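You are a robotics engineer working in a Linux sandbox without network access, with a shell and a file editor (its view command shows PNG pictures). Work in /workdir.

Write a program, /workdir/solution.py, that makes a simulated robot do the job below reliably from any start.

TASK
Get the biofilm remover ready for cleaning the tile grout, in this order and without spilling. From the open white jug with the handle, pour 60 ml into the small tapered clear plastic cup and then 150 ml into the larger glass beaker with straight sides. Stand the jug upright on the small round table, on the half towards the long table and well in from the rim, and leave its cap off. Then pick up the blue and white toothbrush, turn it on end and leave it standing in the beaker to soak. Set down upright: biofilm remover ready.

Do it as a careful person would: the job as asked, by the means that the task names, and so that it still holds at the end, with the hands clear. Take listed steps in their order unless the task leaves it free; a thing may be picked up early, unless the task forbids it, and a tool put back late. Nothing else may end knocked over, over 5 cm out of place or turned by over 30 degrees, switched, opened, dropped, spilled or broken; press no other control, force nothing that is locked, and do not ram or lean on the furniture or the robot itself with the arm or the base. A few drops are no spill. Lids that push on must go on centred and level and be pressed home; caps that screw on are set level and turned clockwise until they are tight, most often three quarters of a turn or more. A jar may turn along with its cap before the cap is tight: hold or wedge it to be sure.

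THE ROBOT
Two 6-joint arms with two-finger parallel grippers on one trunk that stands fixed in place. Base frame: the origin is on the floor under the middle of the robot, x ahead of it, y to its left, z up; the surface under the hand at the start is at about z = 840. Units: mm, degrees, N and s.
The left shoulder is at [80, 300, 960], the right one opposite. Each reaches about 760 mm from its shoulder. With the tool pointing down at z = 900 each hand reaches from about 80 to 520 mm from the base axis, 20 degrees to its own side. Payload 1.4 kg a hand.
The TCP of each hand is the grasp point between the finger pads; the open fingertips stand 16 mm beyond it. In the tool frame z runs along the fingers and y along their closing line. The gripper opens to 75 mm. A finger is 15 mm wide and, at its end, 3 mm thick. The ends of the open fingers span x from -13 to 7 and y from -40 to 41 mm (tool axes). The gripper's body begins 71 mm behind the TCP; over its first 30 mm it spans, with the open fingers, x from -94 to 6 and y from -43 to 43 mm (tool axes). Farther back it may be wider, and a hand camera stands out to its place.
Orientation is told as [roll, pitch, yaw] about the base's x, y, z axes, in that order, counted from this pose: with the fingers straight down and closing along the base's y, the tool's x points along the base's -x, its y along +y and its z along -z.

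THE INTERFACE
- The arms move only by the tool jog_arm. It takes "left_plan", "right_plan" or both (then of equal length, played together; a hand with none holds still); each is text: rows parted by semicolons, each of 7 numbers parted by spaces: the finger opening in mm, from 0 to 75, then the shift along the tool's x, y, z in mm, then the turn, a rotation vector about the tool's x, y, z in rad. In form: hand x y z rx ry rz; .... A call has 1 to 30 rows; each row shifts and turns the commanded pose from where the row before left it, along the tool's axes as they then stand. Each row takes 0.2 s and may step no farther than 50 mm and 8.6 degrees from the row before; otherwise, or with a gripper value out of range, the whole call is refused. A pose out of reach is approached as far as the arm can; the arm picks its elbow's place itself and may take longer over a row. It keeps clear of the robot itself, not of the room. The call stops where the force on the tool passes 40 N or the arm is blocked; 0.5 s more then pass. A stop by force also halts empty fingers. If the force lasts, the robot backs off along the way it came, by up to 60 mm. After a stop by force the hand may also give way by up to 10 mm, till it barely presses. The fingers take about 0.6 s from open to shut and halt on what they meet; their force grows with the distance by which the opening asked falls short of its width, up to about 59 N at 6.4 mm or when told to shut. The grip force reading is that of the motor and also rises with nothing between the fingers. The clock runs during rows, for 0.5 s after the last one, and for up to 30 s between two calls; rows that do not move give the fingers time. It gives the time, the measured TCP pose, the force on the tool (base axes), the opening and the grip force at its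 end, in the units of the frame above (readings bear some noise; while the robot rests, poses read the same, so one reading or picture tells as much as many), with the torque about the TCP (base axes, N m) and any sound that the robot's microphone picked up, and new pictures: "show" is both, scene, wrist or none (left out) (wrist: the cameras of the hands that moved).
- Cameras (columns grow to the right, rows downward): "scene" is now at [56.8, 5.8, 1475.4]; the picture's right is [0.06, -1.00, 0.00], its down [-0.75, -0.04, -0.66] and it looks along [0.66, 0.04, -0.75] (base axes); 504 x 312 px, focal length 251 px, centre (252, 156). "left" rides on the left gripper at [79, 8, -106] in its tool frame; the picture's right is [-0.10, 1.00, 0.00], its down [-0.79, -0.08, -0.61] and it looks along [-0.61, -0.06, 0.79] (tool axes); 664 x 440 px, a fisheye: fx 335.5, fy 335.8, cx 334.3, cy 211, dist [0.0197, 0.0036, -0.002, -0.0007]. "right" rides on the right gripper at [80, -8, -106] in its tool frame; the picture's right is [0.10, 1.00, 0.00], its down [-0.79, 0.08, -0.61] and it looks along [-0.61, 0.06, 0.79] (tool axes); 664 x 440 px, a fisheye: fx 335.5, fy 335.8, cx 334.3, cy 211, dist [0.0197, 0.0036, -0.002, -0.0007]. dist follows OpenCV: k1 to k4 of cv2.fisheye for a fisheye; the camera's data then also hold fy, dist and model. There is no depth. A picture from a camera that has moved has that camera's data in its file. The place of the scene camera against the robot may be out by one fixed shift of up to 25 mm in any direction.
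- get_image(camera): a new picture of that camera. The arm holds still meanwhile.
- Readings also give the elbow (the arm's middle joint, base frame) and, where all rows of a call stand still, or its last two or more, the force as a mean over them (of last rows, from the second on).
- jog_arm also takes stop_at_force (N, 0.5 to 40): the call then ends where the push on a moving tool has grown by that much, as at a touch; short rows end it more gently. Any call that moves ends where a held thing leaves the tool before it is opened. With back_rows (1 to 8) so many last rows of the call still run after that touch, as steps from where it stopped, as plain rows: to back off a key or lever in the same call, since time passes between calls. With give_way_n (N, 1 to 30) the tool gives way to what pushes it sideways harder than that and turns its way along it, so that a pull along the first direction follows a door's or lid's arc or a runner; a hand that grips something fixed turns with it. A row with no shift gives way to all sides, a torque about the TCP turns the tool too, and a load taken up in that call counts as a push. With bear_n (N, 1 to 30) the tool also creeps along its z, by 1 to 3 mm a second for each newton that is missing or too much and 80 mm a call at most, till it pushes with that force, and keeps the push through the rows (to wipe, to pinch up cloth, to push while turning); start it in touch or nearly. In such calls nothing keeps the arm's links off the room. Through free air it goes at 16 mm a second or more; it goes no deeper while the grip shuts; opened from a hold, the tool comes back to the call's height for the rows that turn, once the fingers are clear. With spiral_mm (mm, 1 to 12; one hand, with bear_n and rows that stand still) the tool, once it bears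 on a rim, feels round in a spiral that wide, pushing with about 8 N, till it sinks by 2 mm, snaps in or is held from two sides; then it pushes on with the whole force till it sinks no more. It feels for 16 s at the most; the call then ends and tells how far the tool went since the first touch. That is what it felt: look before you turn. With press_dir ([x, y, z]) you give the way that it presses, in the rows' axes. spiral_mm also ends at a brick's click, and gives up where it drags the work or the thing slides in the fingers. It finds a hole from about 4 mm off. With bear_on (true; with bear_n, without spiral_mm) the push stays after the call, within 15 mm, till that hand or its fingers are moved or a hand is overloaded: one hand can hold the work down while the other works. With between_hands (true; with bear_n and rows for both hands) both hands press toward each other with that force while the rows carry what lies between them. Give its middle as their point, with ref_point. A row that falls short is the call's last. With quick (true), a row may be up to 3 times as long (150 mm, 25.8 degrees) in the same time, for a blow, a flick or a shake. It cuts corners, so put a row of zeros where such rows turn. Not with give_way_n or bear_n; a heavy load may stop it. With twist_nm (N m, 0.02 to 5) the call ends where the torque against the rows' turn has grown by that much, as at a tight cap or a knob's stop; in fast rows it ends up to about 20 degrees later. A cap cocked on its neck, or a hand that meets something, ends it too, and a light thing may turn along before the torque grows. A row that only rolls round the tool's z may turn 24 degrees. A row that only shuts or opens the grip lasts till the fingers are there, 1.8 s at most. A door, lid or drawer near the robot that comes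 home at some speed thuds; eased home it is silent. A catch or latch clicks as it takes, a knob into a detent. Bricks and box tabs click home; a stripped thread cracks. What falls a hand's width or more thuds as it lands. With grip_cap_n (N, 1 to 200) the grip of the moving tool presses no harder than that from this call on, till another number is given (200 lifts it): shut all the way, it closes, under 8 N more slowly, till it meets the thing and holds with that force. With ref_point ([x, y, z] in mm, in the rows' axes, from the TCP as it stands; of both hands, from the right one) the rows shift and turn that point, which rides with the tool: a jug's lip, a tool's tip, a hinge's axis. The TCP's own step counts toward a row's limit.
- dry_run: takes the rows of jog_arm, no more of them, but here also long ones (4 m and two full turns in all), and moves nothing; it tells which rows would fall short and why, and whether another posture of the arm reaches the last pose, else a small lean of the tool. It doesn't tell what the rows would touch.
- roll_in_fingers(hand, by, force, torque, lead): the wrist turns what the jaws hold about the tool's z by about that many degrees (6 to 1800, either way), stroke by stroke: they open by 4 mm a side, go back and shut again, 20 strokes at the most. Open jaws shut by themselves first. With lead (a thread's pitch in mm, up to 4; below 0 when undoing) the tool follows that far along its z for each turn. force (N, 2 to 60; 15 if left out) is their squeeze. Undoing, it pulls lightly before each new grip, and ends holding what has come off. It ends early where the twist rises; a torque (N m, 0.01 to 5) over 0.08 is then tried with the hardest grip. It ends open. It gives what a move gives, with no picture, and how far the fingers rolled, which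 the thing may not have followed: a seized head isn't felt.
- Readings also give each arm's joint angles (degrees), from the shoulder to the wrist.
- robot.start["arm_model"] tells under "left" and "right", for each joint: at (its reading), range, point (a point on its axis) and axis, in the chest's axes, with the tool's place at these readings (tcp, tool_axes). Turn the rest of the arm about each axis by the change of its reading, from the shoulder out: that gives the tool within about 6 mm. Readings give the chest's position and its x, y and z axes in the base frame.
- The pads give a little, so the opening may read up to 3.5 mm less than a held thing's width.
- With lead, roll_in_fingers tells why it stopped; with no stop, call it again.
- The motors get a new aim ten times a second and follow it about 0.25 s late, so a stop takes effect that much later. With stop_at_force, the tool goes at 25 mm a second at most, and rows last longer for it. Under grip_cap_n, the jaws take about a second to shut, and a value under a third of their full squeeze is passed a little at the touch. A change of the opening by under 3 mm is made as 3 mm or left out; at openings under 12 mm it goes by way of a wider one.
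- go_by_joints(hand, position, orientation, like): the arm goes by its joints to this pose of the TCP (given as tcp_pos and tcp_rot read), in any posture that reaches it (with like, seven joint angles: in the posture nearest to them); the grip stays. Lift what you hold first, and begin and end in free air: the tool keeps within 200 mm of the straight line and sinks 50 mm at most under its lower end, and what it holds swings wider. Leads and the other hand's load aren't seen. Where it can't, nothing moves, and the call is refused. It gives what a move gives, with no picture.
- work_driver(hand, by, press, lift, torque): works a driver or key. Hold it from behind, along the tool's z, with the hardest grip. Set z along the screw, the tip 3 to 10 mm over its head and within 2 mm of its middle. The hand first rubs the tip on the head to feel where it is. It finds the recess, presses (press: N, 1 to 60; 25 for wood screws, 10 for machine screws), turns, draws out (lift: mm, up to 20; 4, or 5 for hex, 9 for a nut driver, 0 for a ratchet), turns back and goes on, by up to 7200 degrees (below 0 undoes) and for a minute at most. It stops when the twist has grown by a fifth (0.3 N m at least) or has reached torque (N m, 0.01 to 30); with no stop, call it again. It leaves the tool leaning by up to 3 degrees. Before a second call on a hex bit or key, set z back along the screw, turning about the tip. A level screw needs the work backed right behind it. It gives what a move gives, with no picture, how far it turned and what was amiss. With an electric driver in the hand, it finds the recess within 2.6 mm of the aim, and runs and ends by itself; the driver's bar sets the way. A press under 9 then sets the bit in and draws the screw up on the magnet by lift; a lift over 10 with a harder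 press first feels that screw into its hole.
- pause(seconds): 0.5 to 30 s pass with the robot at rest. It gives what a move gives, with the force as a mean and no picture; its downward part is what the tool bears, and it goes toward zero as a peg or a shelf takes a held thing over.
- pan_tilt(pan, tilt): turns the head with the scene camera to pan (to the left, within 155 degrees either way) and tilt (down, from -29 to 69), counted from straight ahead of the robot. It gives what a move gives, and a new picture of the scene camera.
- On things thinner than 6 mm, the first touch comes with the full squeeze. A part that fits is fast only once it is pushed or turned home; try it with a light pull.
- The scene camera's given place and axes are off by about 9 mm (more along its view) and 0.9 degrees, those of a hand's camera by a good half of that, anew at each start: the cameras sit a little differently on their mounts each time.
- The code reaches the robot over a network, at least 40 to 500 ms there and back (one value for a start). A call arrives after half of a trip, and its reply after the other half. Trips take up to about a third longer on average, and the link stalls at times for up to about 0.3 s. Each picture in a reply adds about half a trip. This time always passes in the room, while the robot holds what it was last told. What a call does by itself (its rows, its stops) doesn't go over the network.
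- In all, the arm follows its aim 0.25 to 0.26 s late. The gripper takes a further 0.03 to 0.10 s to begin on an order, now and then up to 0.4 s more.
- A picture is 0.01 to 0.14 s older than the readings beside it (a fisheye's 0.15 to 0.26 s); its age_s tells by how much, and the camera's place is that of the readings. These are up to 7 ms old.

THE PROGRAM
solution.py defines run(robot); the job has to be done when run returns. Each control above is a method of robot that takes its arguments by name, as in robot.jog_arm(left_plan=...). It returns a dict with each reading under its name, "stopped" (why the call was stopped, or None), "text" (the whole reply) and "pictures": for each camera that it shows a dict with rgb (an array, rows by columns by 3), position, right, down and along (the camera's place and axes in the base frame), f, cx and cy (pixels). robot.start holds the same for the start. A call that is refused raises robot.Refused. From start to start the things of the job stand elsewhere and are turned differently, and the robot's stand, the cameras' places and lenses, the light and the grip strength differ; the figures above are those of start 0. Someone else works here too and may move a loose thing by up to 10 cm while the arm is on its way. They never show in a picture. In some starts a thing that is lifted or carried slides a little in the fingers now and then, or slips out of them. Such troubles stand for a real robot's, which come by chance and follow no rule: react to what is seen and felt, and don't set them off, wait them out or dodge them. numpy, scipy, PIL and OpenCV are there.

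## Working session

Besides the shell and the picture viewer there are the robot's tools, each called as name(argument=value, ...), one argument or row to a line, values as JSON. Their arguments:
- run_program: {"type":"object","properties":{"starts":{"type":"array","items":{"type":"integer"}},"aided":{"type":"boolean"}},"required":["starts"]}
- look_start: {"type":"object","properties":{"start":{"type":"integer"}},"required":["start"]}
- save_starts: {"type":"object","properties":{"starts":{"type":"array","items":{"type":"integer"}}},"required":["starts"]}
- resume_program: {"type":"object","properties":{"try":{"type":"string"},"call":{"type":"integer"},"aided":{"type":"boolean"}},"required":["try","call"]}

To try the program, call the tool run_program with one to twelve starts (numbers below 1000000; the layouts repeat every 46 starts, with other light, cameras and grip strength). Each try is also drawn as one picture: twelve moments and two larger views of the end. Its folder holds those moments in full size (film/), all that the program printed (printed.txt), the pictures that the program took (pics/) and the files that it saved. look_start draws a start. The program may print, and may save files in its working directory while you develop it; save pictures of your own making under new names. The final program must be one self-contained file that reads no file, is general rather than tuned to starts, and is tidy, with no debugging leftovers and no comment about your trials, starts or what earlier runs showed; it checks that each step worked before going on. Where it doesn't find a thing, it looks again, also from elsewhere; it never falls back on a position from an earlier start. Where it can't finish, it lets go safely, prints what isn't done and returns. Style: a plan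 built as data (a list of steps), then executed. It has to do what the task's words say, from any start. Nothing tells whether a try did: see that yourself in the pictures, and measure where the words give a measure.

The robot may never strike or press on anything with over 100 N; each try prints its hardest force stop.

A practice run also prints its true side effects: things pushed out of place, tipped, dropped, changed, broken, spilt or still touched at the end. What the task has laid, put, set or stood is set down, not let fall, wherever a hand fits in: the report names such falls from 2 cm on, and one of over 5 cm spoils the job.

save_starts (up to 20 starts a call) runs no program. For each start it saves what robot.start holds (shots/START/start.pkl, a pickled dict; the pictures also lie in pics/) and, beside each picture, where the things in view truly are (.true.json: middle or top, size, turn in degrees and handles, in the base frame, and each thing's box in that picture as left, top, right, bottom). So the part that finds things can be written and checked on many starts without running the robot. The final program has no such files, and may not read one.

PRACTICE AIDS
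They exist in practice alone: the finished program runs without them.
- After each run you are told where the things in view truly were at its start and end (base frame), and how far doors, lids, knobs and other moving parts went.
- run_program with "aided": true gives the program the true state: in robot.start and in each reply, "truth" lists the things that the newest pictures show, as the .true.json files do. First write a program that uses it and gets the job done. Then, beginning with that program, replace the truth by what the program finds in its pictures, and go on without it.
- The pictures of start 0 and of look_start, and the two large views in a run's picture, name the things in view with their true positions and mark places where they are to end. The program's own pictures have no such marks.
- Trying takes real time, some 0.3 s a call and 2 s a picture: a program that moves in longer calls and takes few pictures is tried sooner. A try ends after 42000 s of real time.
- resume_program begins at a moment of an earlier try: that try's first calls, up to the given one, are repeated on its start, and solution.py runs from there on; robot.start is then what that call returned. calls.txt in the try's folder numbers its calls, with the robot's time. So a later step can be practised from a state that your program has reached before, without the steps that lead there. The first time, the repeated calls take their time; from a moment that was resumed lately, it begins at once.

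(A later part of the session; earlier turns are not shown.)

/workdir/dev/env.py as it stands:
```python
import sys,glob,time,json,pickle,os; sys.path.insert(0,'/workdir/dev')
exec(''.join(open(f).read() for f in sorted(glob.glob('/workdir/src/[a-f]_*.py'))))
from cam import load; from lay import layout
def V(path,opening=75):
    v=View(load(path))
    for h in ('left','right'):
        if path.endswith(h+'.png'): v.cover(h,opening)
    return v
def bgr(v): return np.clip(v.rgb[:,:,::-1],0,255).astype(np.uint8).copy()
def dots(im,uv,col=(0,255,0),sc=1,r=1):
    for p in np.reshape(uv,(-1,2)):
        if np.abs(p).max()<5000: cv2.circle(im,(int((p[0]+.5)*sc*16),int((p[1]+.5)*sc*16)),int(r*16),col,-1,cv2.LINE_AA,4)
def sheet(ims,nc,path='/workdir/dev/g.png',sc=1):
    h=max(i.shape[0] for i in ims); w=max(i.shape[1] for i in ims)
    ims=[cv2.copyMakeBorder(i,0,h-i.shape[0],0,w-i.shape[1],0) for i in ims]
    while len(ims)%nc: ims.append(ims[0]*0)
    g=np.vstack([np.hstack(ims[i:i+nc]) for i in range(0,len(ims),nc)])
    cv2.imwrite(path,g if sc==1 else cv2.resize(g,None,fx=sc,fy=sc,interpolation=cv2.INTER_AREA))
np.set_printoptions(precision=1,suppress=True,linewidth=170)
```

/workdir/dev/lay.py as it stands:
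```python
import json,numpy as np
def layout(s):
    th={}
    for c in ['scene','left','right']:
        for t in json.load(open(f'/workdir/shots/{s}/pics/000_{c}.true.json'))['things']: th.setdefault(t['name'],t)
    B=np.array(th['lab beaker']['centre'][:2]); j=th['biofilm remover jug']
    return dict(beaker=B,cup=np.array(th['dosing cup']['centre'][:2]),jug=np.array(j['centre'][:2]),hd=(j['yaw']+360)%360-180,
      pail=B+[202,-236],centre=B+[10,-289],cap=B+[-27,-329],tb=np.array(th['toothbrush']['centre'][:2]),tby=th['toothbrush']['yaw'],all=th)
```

```bash
cd /workdir; cat dev/kin.py dev/lib.py dev/e13.py dev/mock.py dev/cam.py dev/build.sh
```

```text
import math
import numpy as np
import cv2
from scipy.spatial.transform import Rotation as Rot

R_DOWN = np.diag([-1.0, 1.0, -1.0])
def rx(a): a=math.radians(a); c,s=math.cos(a),math.sin(a); return np.array([[1,0,0],[0,c,-s],[0,s,c]])
def ry(a): a=math.radians(a); c,s=math.cos(a),math.sin(a); return np.array([[c,0,s],[0,1,0],[-s,0,c]])
def rz(a): a=math.radians(a); c,s=math.cos(a),math.sin(a); return np.array([[c,-s,0],[s,c,0],[0,0,1]])
def rpy_to_R(r): return rz(r[2])@ry(r[1])@rx(r[0])@R_DOWN
def R_to_rpy(R): return Rot.from_matrix(R@R_DOWN).as_euler('xyz',degrees=True)
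def tool_R(az,down,roll=0):
    """fingers point along azimuth az, `down` degrees below level, rolled about themselves"""
    return rz(az)@ry(down-90)@R_DOWN@rz(roll)
BASE={'left':np.array([60.,300.,960.]),'right':np.array([60.,-300.,960.])}
L1,L2,OFF,L3,WX,WZ=264.0,252.2,13.77,74.0,44.0,166.3
LO=np.array([-148,-88,2,-88,-88,-118.]);HI=np.array([148,118,175,88,88,118.])
def fk(hand,q):
    """q: yaw(left +), shoulder, elbow, wrist pitch, wrist yaw, roll (about tool z)"""
    Y=rz(q[0]); s=BASE[hand]+Y@[20,0,0]
    e=s+Y@ry(q[1])@[0,0,L1]; w=e+Y@ry(q[1]+q[2]-OFF)@[0,0,L2]
    A=Y@ry(q[1]+q[2]+q[3]); W=w+A@[0,0,L3]
    R=A@rx(q[4])@rz(q[5])
    return W+R@[WX,0,WZ],R,(s,e,w,W)
def ik(hand,p,R):
    W=np.asarray(p,float)-R@[WX,0,WZ]-BASE[hand]
    q1=math.degrees(math.atan2(W[1],W[0])); M=rz(-q1)@R
    q5=math.degrees(math.asin(max(-1,min(1,-M[1,2])))); S=math.degrees(math.atan2(M[0,2],M[2,2]))
    if S<-60: S+=360
    q6=math.degrees(math.atan2(M[1,0],M[1,1]))
    r=math.hypot(W[0],W[1])-20-L3*math.sin(math.radians(S)); z=W[2]-L3*math.cos(math.radians(S))
    d=math.hypot(r,z); c=(d*d-L1*L1-L2*L2)/(2*L1*L2)
    b=math.acos(max(-1,min(1,c)))
    q2=math.degrees(math.atan2(r,z)-math.atan2(L2*math.sin(b),L1+L2*math.cos(b))); q3=math.degrees(b)+OFF
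    q=np.array([q1,q2,q3,S-q2-q3,q5,q6])
    return q,L1+L2-d
def q_of(hand,j):
    sg=1 if hand=='right' else -1
    return np.array([sg*j[0],j[1],j[3],j[4],sg*(j[5]-90),sg*j[6]])
def margin(hand,p,R):
    q,sl=ik(hand,p,R)
    return min(np.min(q-LO),np.min(HI-q)),sl
import pickle, json, os, threading, time
WATCHDOG=3600
_wd=threading.Timer(WATCHDOG,lambda: os._exit(3)); _wd.daemon=True; _wd.start()
_T0=time.time(); _LOG=open('log.txt','w')
def print(*a):
    _LOG.write(' '.join(str(x) for x in a)+' @%d\n'%(time.time()-_T0)); _LOG.flush()
class Bot:
    def __init__(s, robot):
        s.r = robot; s.last = robot.start; s.log=[]
        s.cmd = {h: s.pose(h) for h in ('left','right')}
        s.grip = {h: 75.0 for h in ('left','right')}
    def pose(s,h): return np.array(s.last[h+'_tcp_pos'],float), rpy_to_R(s.last[h+'_tcp_rot'])
    def rows(s,h,poses,grip):
        p,R = s.cmd[h]; out=[]
        for i,(p2,R2) in enumerate(poses):
            d=R.T@(p2-p); w=Rot.from_matrix(R.T@R2).as_rotvec()
            out.append('%.1f %.3f %.3f %.3f %.5f %.5f %.5f'%(grip,*d,*w)); p,R=p2,R2
        return ';'.join(out)
    def line(s,h,p2,R2,mm=30,deg=6,n=None):
        m,sl=margin(h,p2,R2)
        assert m>0 and sl>0,('unreachable',h,p2,m,sl)
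        p,R=s.cmd[h]; p2=np.asarray(p2,float); w=Rot.from_matrix(R.T@R2).as_rotvec()
        n=n or max(1,math.ceil(np.linalg.norm(p2-p)/mm),math.ceil(math.degrees(np.linalg.norm(w))/deg))
        return [(p+(p2-p)*k/n,R@Rot.from_rotvec(w*k/n).as_matrix()) for k in range(1,n+1)]
    def jline(s,h,p2,R2,mm=30,deg=6):
        q0=ik(h,*s.cmd[h])[0]; q1=ik(h,p2,R2)[0]
        m,sl=margin(h,p2,R2)
        assert m>0 and sl>0,('unreachable',h,p2,m,sl)
        for n in range(1,120):
            P=[s.cmd[h]]+[fk(h,q0+(q1-q0)*k/n)[:2] for k in range(1,n)]+[(np.asarray(p2,float),R2)]
            if all(np.linalg.norm(a[0]-b[0])<=mm and math.degrees(Rot.from_matrix(a[1].T@b[1]).magnitude())<=deg for a,b in zip(P,P[1:])): return P[1:]
        raise RuntimeError('no path')
    def play(s,h,poses,grip=None,**kw):
        if grip is not None: s.grip[h]=grip
        show=kw.pop('show',None)
        for i in range(0,len(poses),30):
            part=poses[i:i+30]
            k=dict(kw)
            if show and i+30>=len(poses): k['show']=show
            s.last=s.r.jog_arm(**{h+'_plan':s.rows(h,part,s.grip[h])},**k)
            s.cmd[h]=part[-1]
            if s.last['stopped']:
                print('STOPPED',s.last['stopped']); s.cmd[h]=s.pose(h); break
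        s.report(h)
        return s.last
    def report(s,h):
        p,R=s.pose(h); pc,Rc=s.cmd[h]
        print('t=%.1f %s'%(s.last['time_s'],h),p,'err',np.round(p-pc,1),'rot err',np.round(Rot.from_matrix(R@Rc.T).as_rotvec(degrees=True),1),'dq',np.round(ik(h,p,R)[0]-ik(h,pc,Rc)[0],1),'F',s.last[h+'_force'],'M',s.last[h+'_moment'],'w',s.last[h+'_width'],s.last[h+'_finger_force'])
    def go(s,h,p,R,grip=None,mm=30,deg=6,**kw): return s.play(h,s.line(h,p,R,mm,deg),grip,**kw)
    def jgo(s,h,p,R,grip=None,mm=30,deg=6,**kw): return s.play(h,s.jline(h,p,R,mm,deg),grip,**kw)
    def hold(s,h,n=3,grip=None,**kw): return s.play(h,[s.cmd[h]]*n,grip,**kw)
    def img(s,c):
        r=s.r.get_image(camera=c); s.log.append(r); return r
def things(r): return {t['name']:t for t in r['truth']} if isinstance(r.get('truth'),list) else r.get('truth')
KJ=np.array([80,80,80,10,10,10.])
def torques(h,q,com):
    p,R,(s,e,w,W)=fk(h,q); c=p+R@com; Y=rz(q[0]); A=Y@ry(q[1]+q[2]+q[3]); F=np.array([0,0,-1.])
    ax=[np.array([0,0,1.]),Y[:,1],Y[:,1],Y[:,1],A[:,0],R[:,2]]; pt=[BASE[h],s,e,w,W,W]
    return np.array([a@np.cross((c-o)/1000,F) for a,o in zip(ax,pt)])
class Loaded:
    def __init__(s,b,h,com,N=8.0):
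        s.b,s.h,s.com,s.N=b,h,com,N; s.bias=np.zeros(6); s.des=b.pose(h)
    def cmd(s,p,R,f=1.0):
        q,sl=ik(s.h,p,R)
        if sl<1: print('## reach',sl); q[1]+=(q[2]-21)/2; q[3]+=(q[2]-21)/2; q[2]=21
        qc=q-f*np.degrees(s.N*torques(s.h,q,s.com)/KJ)-s.bias
        qc=np.clip(qc,[-148,-88,15,-88,-88,-118],HI)
        return fk(s.h,qc)[:2]
    def path(s,P,ramp=False,**kw):
        s.b.play(s.h,[s.cmd(p,R,(i+1)/len(P) if ramp else 1) for i,(p,R) in enumerate(P)],**kw); s.des=P[-1]; s.rep()
    def err(s): return ik(s.h,*s.b.pose(s.h))[0]-ik(s.h,*s.des)[0]
    def rep(s):
        p,R=s.b.pose(s.h); q=ik(s.h,p,R)[0]
        print('   des err',np.round(p-s.des[0],1),'dq',np.round(s.err(),1),'tau/N',np.round(torques(s.h,q,s.com),3),'raw dq',np.round(q-ik(s.h,*s.b.cmd[s.h])[0],2))
    def fix(s,g=0.8,**kw): s.bias+=g*s.err(); s.path([s.des]*2,**kw)
def interp(a,b,n):
    w=Rot.from_matrix(a[1].T@b[1]).as_rotvec()
    return [(a[0]+(b[0]-a[0])*k/n,a[1]@Rot.from_rotvec(w*k/n).as_matrix()) for k in range(1,n+1)]
def pj(r):
    t=things(r).get('biofilm remover jug'); print('   JUG',t and (t['centre'],t['yaw'],t['tilt'],t['foot_top_z'],t['handles']))
def gbj(b,h,pc,Rc):
    t0=b.last['time_s']
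    try:
        b.last=b.r.go_by_joints(hand=h,position=[float(x) for x in pc],orientation=[float(x) for x in R_to_rpy(Rc)])
        b.cmd[h]=(pc,Rc)
        if b.last['stopped']: print('## STOPPED',b.last['stopped'])
    except b.r.Refused as e: print('## refused',e)
def lgo(L,p,R):
    gbj(L.b,L.h,*L.cmd(p,R)); L.des=(p,R); L.b.report(L.h); L.rep()
def cam_pose(h,pos,az,down):
    R=tool_R(az,down); return np.array(pos,float)-R@[79,8 if h=='left' else -8,-106],R
def box(x,y,z,st=16):
    g=[np.linspace(a,b,max(2,int(abs(b-a)/st)+2)) for a,b in (x,y,z)]
    return np.stack(np.meshgrid(*g),-1).reshape(-1,3)
_a=np.radians(np.arange(0,360,22.5)); ring=np.c_[np.cos(_a),np.sin(_a)]
sec=np.vstack([ring*14+np.sign(ring.round(6))*[49.5,18],[[x,y] for x in (-30,-15,15,30) for y in(-32,32)]])
JUG=np.vstack([np.c_[sec,np.full(len(sec),z)] for z in np.linspace(0,135,10)]+[np.c_[ring*r+[41,0],np.full(16,z)] for r,z in((24,160),(17.5,175),(17.5,196))]+[box((-60,12),(-8,8),(150,190))])
FING=np.array([[x,s*(33+20*t),16-87*t] for t in np.linspace(0,1,7) for x in np.linspace(-13-81*t,7,6) for s in (-1,1)])
HANDP=np.vstack([FING,box((-94,7),(-52,52),(-101,-71)),box((-78,-10),(-34,34),(-240,-101)),box((60,100),(-28,12),(-126,-90))])
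G=(np.array([-40,0,112.]),tool_R(0,12))
PTS=np.vstack([JUG,G[0]+HANDP@G[1].T])
def tilt(psi,phi,th): return rz(psi+phi)@ry(th)@rz(-phi),np.array([42,0,196.])+rz(phi)@[16,0,0]
def need(L,V,psi,phi,th,m=12):
    R,lip=tilt(psi,phi,th); Q=(PTS-lip)@R.T; xy=Q[:,:2]+V
    fl=np.zeros(len(Q))
    for k,r,h in (('cup',30,68),('beaker',37,95),('pail',110,186)): fl=np.where(np.linalg.norm(xy-L[k],axis=1)<r+m,np.maximum(fl,h),fl)
    return (fl+m-Q[:,2]).max()
def lip_pose(V,h,psi,phi,th):
    R,lip=tilt(psi,phi,th); return np.r_[V,840+h]+R@(G[0]-lip),R@G[1]
def true_jug(r,R0):
    t=things(r).get('biofilm remover jug')
    if not t: return None
    c=np.array(t['centre']); hv=np.array(t['handles'][0])-c
    from scipy.optimize import least_squares
    def res(w):
        R=Rot.from_rotvec(w).as_matrix()@R0
        return np.r_[R@[-28.5,0,84]-hv,1.5*((math.degrees(math.atan2(-R[1,0],-R[0,0]))-t['yaw']+180)%360-180),1.5*(math.degrees(math.acos(min(1,R[2,2])))-t['tilt'])]
    R=Rot.from_rotvec(least_squares(res,np.zeros(3)+1e-3).x).as_matrix()@R0
    return c-R@[0,0,98],R
def motion(a,b):
    d=np.abs(cv2.GaussianBlur(a.astype(np.float32).mean(2),(0,0),1)-cv2.GaussianBlur(b.astype(np.float32).mean(2),(0,0),1))
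    return d
def project(d,P):
    Q=(np.asarray(P,float)-d['position'])@np.array([d['right'],d['down'],d['along']]).T
    if d.get('model')=='fisheye':
        r=np.hypot(Q[...,0],Q[...,1])+1e-9; t=np.arctan2(r,Q[...,2]); k=d['dist']
        s=t*(1+k[0]*t**2+k[1]*t**4+k[2]*t**6+k[3]*t**8)/r
    else: s=1/Q[...,2]
    return np.stack([d['cx']+d['f']*s*Q[...,0],d['cy']+d.get('fy',d['f'])*s*Q[...,1]],-1)
def run(robot):
    b=Bot(robot)
    b.go('right',[330,-320,980],b.cmd['right'][1])
    b.go('left',[300,380,1000],b.cmd['left'][1])
    T=things(b.img('scene'))
    j=T['biofilm remover jug']; c=np.array(j['centre']); c[2]=840; hd=(j['yaw']+360)%360-180
    Y={'cup':np.array(T['dosing cup']['centre'][:2]),'beaker':np.array(T['lab beaker']['centre'][:2])}; Y['pail']=Y['beaker']+[202,-236]
    Rj=rz(hd); p,R=c+Rj@G[0],Rj@G[1]
    b.jgo('right',p-Rj@[100,0,-20],R,grip=75)
    b.go('right',p-Rj@[55,0,0],R)
    b.go('right',p,R,mm=10)
    b.hold('right',6,grip=0,show='wrist')
    L=Loaded(b,'right',G[1].T@(np.array([0,0,55.])-G[0]),N=9.0)
    lgo(L,p+[0,0,60],R); L.bias+=0.7*L.err()
    lgo(L,p+[0,0,120],R); b.img('right')
    k='cup'; V=Y[k]; best=None
    for phi in (-90,-80):
        for psi in range(-40,80,4):
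            h=max(125,need(Y,V,psi,phi,74))
            if all(margin('right',*lip_pose(V,h+dh,psi,phi,th))[1]>8 for th,dh in((62,25),(74,0),(86,0))):
                cam=psi+141; bz=math.degrees(math.atan2(*(Y['beaker']-V)[::-1]))
                cost=h+(phi+90)*.5+max(0,35-abs(cam-bz))*1.0
                if best is None or cost<best[0]: best=(cost,h,psi,phi)
    _,h0,psi,phi=best; print('## plan',best)
    rad=(V-[60,-300])/np.linalg.norm(V-[60,-300]); dirn=rz(psi+phi)[:2,0]; off=np.zeros(3)
    def at(th,back=0,up=0):
        W=V-8*dirn-rad*back; h=max(h0-max(0,th-74)*1.5,need(Y,W,psi,phi,th))+up
        p,R=lip_pose(W,h,psi,phi,th); lgo(L,p+off,R); return np.r_[W,840+h]
    def fix(goal,g=1.0):
        r=b.img('scene'); tj=true_jug(r,b.pose('right')[1]@G[1].T)
        lip=tj[0]+tj[1]@tilt(psi,phi,0)[1]; print('## lip err',np.round(lip-goal,1),'tilt',things(r)['biofilm remover jug']['tilt'])
        off[:]-=g*(lip-goal)
    def look(wait=0.5):
        b.last=robot.pause(seconds=wait); r=b.img('right'); return r['pictures']['right']
    at(0,130,15); at(22,90,20); fix(at(42,45,20),.8); fix(at(58,0,10)); fix(at(62)); look()
    for th in np.arange(65,88,1.5):
        goal=at(th); a=look(); a2=look()
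        u=project(a,np.r_[V,860]).astype(int); m=motion(a['rgb'],a2['rgb'])[max(0,u[1]-60):u[1]+60,max(0,u[0]-60):u[0]+60]
        print('## th',th,'motion',(m>8).sum(),(m>14).sum(),u)
        if (m>8).sum()>150: break
        if th in(68,74): fix(goal,.6)
    fix(goal,0)
    for n in range(4): look(.8)
    at(th-5); look(); look(1.5)
    at(th+1)
    for n in range(5): look(.8)
    at(th-5); look(); look(1.5)
    at(58,0,10); look(); at(42,45,20); look(); at(22,90,20); at(0,130,15); look()
    lgo(L,p+[0,0,120],R); lgo(L,p+[0,0,25],R); lgo(L,p+[0,0,-5],R); gbj(b,'right',p,R); b.hold('right',4,grip=75)
    b.go('right',p-Rj@[100,0,-20],R); b.jgo('right',[330,-320,980],tool_R(0,80))
    b.jgo('left',*cam_pose('left',np.r_[V,840]+rz(140)@[300,0,130],-40,35),show='wrist')
"""kinematic stand-in for the robot: catches exceptions and endless loops before a real try"""
import sys,pickle,json,copy,importlib.util
sys.path.insert(0,'/workdir/dev')
from kin import *
KJ=np.array([80,80,80,10,10,10.])
def torques(h,q,com):
    p,R,(s,e,w,W)=fk(h,q); c=p+R@com; Y=rz(q[0]); A=Y@ry(q[1]+q[2]+q[3]); F=np.array([0,0,-1.])
    ax=[np.array([0,0,1.]),Y[:,1],Y[:,1],Y[:,1],A[:,0],R[:,2]]; pt=[BASE[h],s,e,w,W,W]
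    return np.array([a@np.cross((c-o)/1000,F) for a,o in zip(ax,pt)])
class Refused(Exception): pass
class Mock:
    Refused=Refused
    def __init__(s,st):
        s.start=pickle.load(open(f'/workdir/shots/{st}/start.pkl','rb')); th={}
        for c in ['scene','left','right']:
            for t in json.load(open(f'/workdir/shots/{st}/pics/000_{c}.true.json'))['things']: th.setdefault(t['name'],t)
        s.start['truth']=list(th.values()); s.d=copy.deepcopy(s.start); s.n=0; s.sag=False
    def out(s):
        j=[t for t in s.d['truth'] if t['name']=='biofilm remover jug'][0]
        p=np.array(s.d['right_tcp_pos']);R=rpy_to_R(s.d['right_tcp_rot'])
        if s.d['right_width']<10:
            if not getattr(s,'held',None): s.held=(R.T@(np.array(j['centre'])-p),R.T@rz(j['yaw']+180))
            c=p+R@s.held[0]-([0,0,100] if s.sag else 0); Rj=(rz(s.az)@ry(17)@rz(-s.az) if s.sag else np.eye(3))@R@s.held[1]
            j.update(centre=list(c),handles=[list(c+Rj@[-28.5,0,84])],yaw=math.degrees(math.atan2(-Rj[1,0],-Rj[0,0])),tilt=math.degrees(math.acos(min(1,Rj[2,2]))))
        else: s.held=None
        s.n+=1; assert s.n<3000; s.d['time_s']+=1; r=dict(s.d); r['text']='mock'; return r
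    def jog_arm(s,left_plan=None,right_plan=None,**k):
        for h,pl in (('left',left_plan),('right',right_plan)):
            if not pl: continue
            p=np.array(s.d[h+'_tcp_pos']);R=rpy_to_R(s.d[h+'_tcp_rot']); rows=pl.split(';'); assert len(rows)<=30
            for row in rows:
                v=np.array(row.split(),float); assert np.linalg.norm(v[1:4])<=50 and np.linalg.norm(v[4:])<=0.151,row
                p=p+R@v[1:4]; R=R@Rot.from_rotvec(v[4:]).as_matrix()
                m,sl=margin(h,p,R)
                if m<0 or sl<0: print('MOCK out of reach',h,p.round(),round(m,1),round(sl,1))
            s.d[h+'_tcp_pos']=list(np.round(p,2)); s.d[h+'_tcp_rot']=list(R_to_rpy(R)); s.d[h+'_width']=v[0]
        return s.out()
    def go_by_joints(s,hand,position,orientation,**k):
        if s.d['right_width']<10 and hand=='right':
            q0=q=ik(hand,np.array(position),rpy_to_R(orientation))[0]
            for _ in range(8): q=q0+np.degrees(9*torques(hand,q,np.array([47,0,51.]))/KJ)
            position,R=fk(hand,q)[:2]; orientation=R_to_rpy(R)
        s.d[hand+'_tcp_pos']=list(position); s.d[hand+'_tcp_rot']=list(orientation); return s.out()
    def pause(s,**k): return s.out()
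    def get_image(s,**k): return s.out()
    def pan_tilt(s,**k): return s.out()
if __name__=='__main__':
    sp=importlib.util.spec_from_file_location('sol','/workdir/solution.py'); m=importlib.util.module_from_spec(sp); sp.loader.exec_module(m)
    m.run(Mock(int(sys.argv[1]))); print('MOCK OK')
import json,cv2,numpy as np
from scipy.spatial.transform import Rotation as Rot
def load(path):
    d=json.load(open(path[:-4]+'.json')); d['rgb']=cv2.imread(path)[:,:,::-1].copy(); return d
def project(d,P):
    Q=(np.asarray(P,float)-d['position'])@np.array([d['right'],d['down'],d['along']]).T
    if d.get('model')=='fisheye':
        r=np.hypot(Q[...,0],Q[...,1])+1e-9; t=np.arctan2(r,Q[...,2]); k=d['dist']
        s=t*(1+k[0]*t**2+k[1]*t**4+k[2]*t**6+k[3]*t**8)/r
    else: s=1/Q[...,2]
    return np.stack([d['cx']+d['f']*s*Q[...,0],d['cy']+d.get('fy',d['f'])*s*Q[...,1]],-1)
def sample(d,P,img=None):
    uv=project(d,P).astype(np.float32)
    return cv2.remap(d['rgb'] if img is None else img,uv[...,0],uv[...,1],cv2.INTER_CUBIC)
#!/bin/bash
cd /workdir; cat dev/kin.py dev/lib.py dev/$1 > solution.py
(cd /tmp; timeout 60 python3 /workdir/dev/mock.py $2 2>&1 | grep -E "MOCK|Error|line" | tail -12)
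```

```bash
cd /workdir; cat shots/3/pics/000_scene.true.json | head -120; ls runs/019_start28/pics | head -80; cat dev/e12.py; cat dev/plan3.py
```

```text
{"time_s": 0.0, "things": [{"name": "biofilm remover jug", "centre": [660.0, -152.0, 938.0], "size": [127.0, 64.0, 196.0], "yaw": -8.0, "tilt": 0, "foot_top_z": [840.0, 1035.0], "handles": [[687.0, -156.0, 1022.0]], "box": [278, 135, 302, 202]}, {"name": "dosing cup", "centre": [744.0, -40.0, 874.0], "size": [60.0, 60.0, 68.0], "yaw": 132.0, "tilt": 0, "foot_top_z": [840.0, 908.0], "box": [246, 152, 263, 176]}, {"name": "lab beaker", "centre": [692.0, 32.0, 887.0], "size": [75.0, 71.0, 95.0], "yaw": 135.0, "tilt": 0, "foot_top_z": [840.0, 935.0], "box": [222, 155, 244, 189]}, {"name": "round table end", "top": [801.0, -158.0, 840.0], "size": [400.0, 280.0], "yaw": 135.0}, {"name": "toothbrush", "centre": [587.0, -49.0, 848.0], "size": [190.0, 15.0, 17.0], "yaw": -135.0, "tilt": 0, "foot_top_z": [840.0, 857.0], "handles": [[614.0, -23.0, 844.0]], "box": [237, 188, 282, 222]}, {"name": "jug cap", "centre": [665.0, -297.0, 851.0], "size": [44.0, 44.0, 22.0], "yaw": 135.0, "tilt": 0, "foot_top_z": [840.0, 861.0], "box": [322, 178, 336, 191]}, {"name": "measuring jug", "centre": [474.0, 615.0, 912.0], "size": [173.0, 120.0, 145.0], "yaw": 155.0, "tilt": 0, "foot_top_z": [840.0, 985.0], "handles": [[401.0, 649.0, 920.0]], "box": [18, 215, 51, 251]}, {"name": "stirring rod", "centre": [735.0, 396.0, 843.0], "size": [250.0, 7.0, 7.0], "yaw": 143.0, "tilt": 0, "foot_top_z": [840.0, 847.0], "box": [130, 156, 163, 178]}, {"name": "pail handle", "centre": [827.0, -271.0, 912.0], "handles": [[816.0, -282.0, 901.0]], "moves": "turns", "axis": [-0.71, 0.71, 0.0], "pivot": [894.0, -204.0, 980.0], "now": -0.0, "shut_open": [0.0, 251.0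], "box": [276, 125, 325, 152]}]}000_left.json
000_left.png
000_right.json
000_right.png
000_scene.json
000_scene.png
003_scene.json
003_scene.png
004_right.json
004_right.png
005_right.json
005_right.png
006_right.json
006_right.png
008_right.json
008_right.png
012_left.json
012_left.png
014_left.json
014_left.png
def run(robot):
    b=Bot(robot)
    b.go('right',[330,-320,980],b.cmd['right'][1])
    b.go('left',[330,330,980],b.cmd['left'][1])
    T=things(b.img('scene'))
    j=T['biofilm remover jug']; c=np.array(j['centre']); c[2]=840; hd=(j['yaw']+360)%360-180
    az=hd-90
    for d,z,dn in ((250,100,30),(250,190,45),(200,250,60)):
        b.jgo('right',*cam_pose('right',c+rz(az)@[-d,0,z],az,dn),show='wrist')
    b.jgo('right',*cam_pose('right',c+rz(az+50)@[-250,0,150],az+50,40),show='wrist')
    b.jgo('right',*cam_pose('right',c+rz(az)@[-250,0,150],az,40))
    b.jgo('right',[330,-320,980],tool_R(0,80))
    V=np.array(T['dosing cup']['centre']); V[2]=840
    for a,d,z,dn in ((115,290,100,25),(165,260,80,25)):
        b.jgo('left',*cam_pose('left',V+rz(a)@[d,0,z],a-180+(20 if a<140 else 0),dn),show='wrist')
import sys,time; sys.path.insert(0,'/workdir/dev')
exec(open('/workdir/src/a_kin.py').read()+open('/workdir/src/b_geo.py').read())
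from lay import layout
for s in range(46):
    t=time.time(); L=layout(s); cup=(*L['cup'],30,68); bk=(*L['beaker'],37,95); posts=[cup,bk,(*L['pail'],108,186),(*L['cap'],22,22)]
    hd=L['hd'] if -40<L['hd']<80 else 20; cur=None; out=''
    for V in (cup,bk):
        opts=plan_pour(V,BODY_GRIP,posts); cloud=load_cloud(BODY_GRIP); low=[p for p in posts if p[3]<150]
        for n,(c,h,sd) in enumerate(opts[:10]):
            start=stance_of((on_table(L['jug']),rz(hd)),sd)
            goal=pouring_stance(V,h,sd,TILT_ALIGN,cloud,low)
            way=plan_carry(start,goal,BODY_GRIP,posts)
            if way: break
        else: out+=' NO WAY'; continue
        st=[pouring_stance(V,h,sd,t_,cloud,low) for t_ in (42,57,72,88)]+way[-1:]
        busy=np.vstack([np.vstack([place(x.pose(),JUG_CLOUD),arm_cloud('right',compose(x.pose(),BODY_GRIP))]) for x in st])
        w=plan_watch(V,busy,posts,55)
        cam=None if w is None else place(w,CAMERA_ON_TOOL['left'])-on_table(V)
        out+=' | #%d hd %4.0f side %3d lip %3.0f legs %d top %3.0f watch %s'%(n,h,sd,st[2].lip[2]-840,len(way),max(place(x.pose(),JUG_CLOUD)[:,2].min() for x in way)-840,None if w is None else (round(bearing(cam)%360),round(np.hypot(*cam[:2]))))
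    print(s,out,'bz',round(bearing(L['beaker']-L['cup'])%360),'%.1fs'%(time.time()-t))
```

View /workdir/dev/g.png

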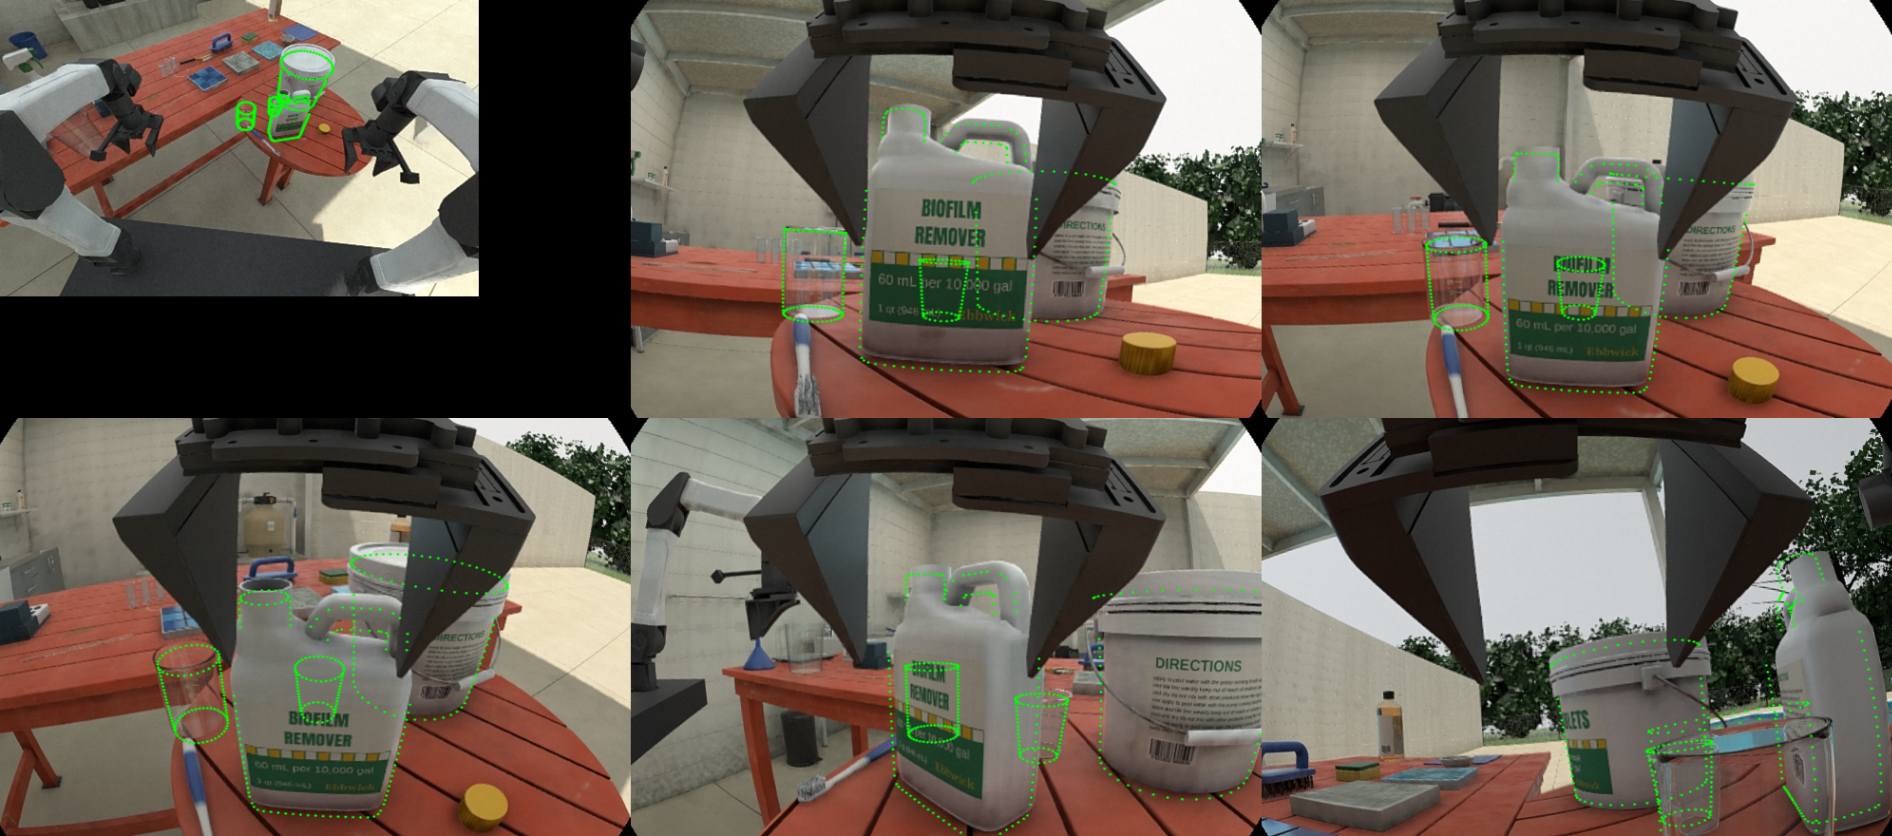

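```bash
cd /workdir; python3 - <<'E'
exec(open('dev/env.py').read())
ims=[]
for s in (0,3,7,12,20,33):
    v=V(f'shots/{s}/pics/000_scene.png'); im=bgr(v)[70:290,130:430]
    ims.append(cv2.resize(im,None,fx=2,fy=2,interpolation=cv2.INTER_CUBIC))
sheet(ims,3,'dev/g2.png')
E
```

```text
(no output)
```

View /workdir/dev/g2.png

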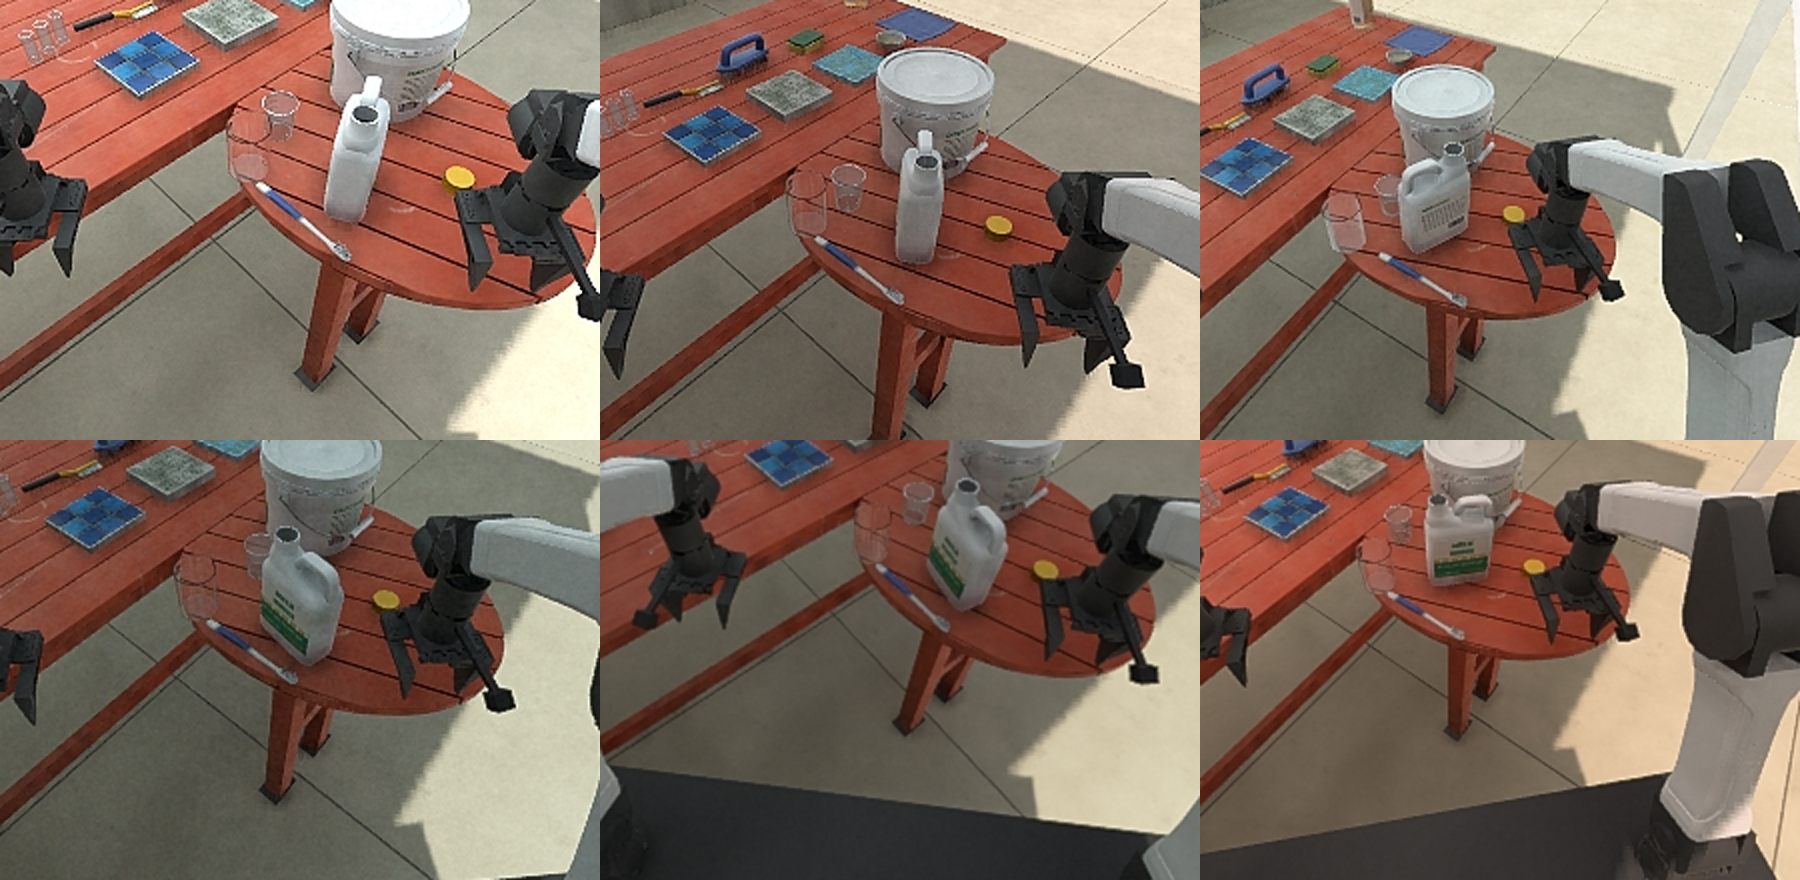

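```bash
cd /workdir; ls runs/020_start12/pics/*.png | xargs -n1 basename | tr '\n' ' '; echo; grep "##" runs/020_start12/log.txt | head -40; grep "##" runs/020_start19/log.txt | head -30;  tail -12 runs/020_start12/printed.txt | cut -c1-400; echo; tail -12 runs/020_start19/printed.txt | cut -c1-400; ls runs/018_start19/pics/*.png | xargs -n1 basename | tr '\n' ' '
```

```text
000_left.png 000_right.png 000_scene.png 003_scene.png 008_right.png 011_right.png 016_scene.png 018_scene.png 020_scene.png 022_right.png 025_right.png 027_right.png 031_right.png 033_right.png 034_scene.png 036_right.png 038_right.png 040_right.png 043_right.png 046_right.png 048_right.png 052_right.png 054_right.png 056_right.png 059_right.png 061_right.png 064_right.png 067_right.png 070_right.png 073_right.png 078_right.png 088_left.png 
## plan (125.0, 125, 68, -90) @25
## lip err [-1.8 13.7 -7.1] tilt 43 @33
## lip err [4.3 1.2 1.8] tilt 59 @56
## lip err [-0.2  1.9  7.8] tilt 62 @62
## th 65.0 motion 121 17 [167 190] @172
## th 66.5 motion 11274 71 [166 194] @308
## lip err [-3.4  4.  -0.3] tilt 67 @317
## plan (np.float64(164.71338568650103), np.float64(139.11209104149657), -16, -80) @29
## lip err [8.7 6.7 0.4] tilt 43 @39
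## lip err [3.8 3.5 1.9] tilt 59 @80
## lip err [  1.4   2.1 -27.2] tilt 61 @167
## th 65.0 motion 235 34 [137 149] @409
## lip err [1.3 0.7 1.7] tilt 65 @420

000_left.png 000_right.png 000_scene.png 003_scene.png 004_left.png 009_right.png 009_scene.png 011_scene.png 013_scene.png 015_scene.png 017_scene.png 019_left.png 021_left.png 022_scene.png 023_right.png 025_left.png 027_left.png 030_left.png 032_left.png 034_left.png 037_left.png 039_left.png 041_left.png 042_scene.png 043_right.png 045_left.png 047_left.png 050_left.png 052_left.png 054_left.png 057_left.png 059_left.png 061_left.png 062_scene.png 063_right.png 065_left.png 067_left.png 070_left.png 072_left.png 074_left.png 077_left.png 079_left.png 081_left.png 082_scene.png 083_right.png 085_left.png 087_left.png 090_left.png 092_left.png 094_left.png 097_left.png 099_left.png 101_left.png 102_scene.png 103_right.png 105_left.png 107_left.png 110_left.png 112_left.png 
```

```bash
cd /workdir; python3 - <<'E'
exec(open('dev/env.py').read())
ps=['runs/020_start12/pics/008_right.png','runs/020_start12/pics/011_right.png','runs/020_start12/pics/022_right.png','runs/020_start12/pics/073_right.png','runs/020_start12/pics/088_left.png','runs/018_start19/pics/019_left.png','runs/018_start19/pics/099_left.png','runs/018_start19/pics/112_left.png','runs/018_start19/pics/103_right.png']
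sheet([cv2.imread(p)[::-1,::-1].copy() for p in ps],3)
E
cat runs/020_start12/calls.txt | head -50 | cut -c1-150
```

```text
1 1.4 s jog_arm
2 3.2 s jog_arm
3 3.3 s get_image
4 7.0 s jog_arm
5 8.0 s jog_arm
6 9.8 s jog_arm
7 11.8 s jog_arm
8 12.8 s go_by_joints
9 13.7 s go_by_joints
10 13.8 s get_image
11 15.1 s go_by_joints
12 16.0 s go_by_joints
13 16.9 s go_by_joints
14 17.1 s get_image
15 18.1 s go_by_joints
16 18.2 s get_image
17 19.1 s go_by_joints
18 19.2 s get_image
19 20.4 s pause
20 20.5 s get_image
21 21.4 s go_by_joints
22 22.4 s pause
23 22.5 s get_image
24 23.7 s pause
25 23.8 s get_image
26 24.7 s go_by_joints
27 25.8 s pause
28 25.9 s get_image
29 27.1 s pause
30 27.2 s get_image
31 27.3 s get_image
32 28.8 s pause
33 28.9 s get_image
34 30.3 s pause
35 30.4 s get_image
36 31.8 s pause
37 31.9 s get_image
38 33.4 s pause
39 33.5 s get_image
40 34.4 s go_by_joints
41 35.5 s pause
42 35.6 s get_image
43 38.0 s pause
44 38.0 s get_image
45 39.0 s go_by_joints
46 40.4 s pause
47 40.5 s get_image
48 41.9 s pause
49 42.0 s get_image
50 43.5 s pause
```

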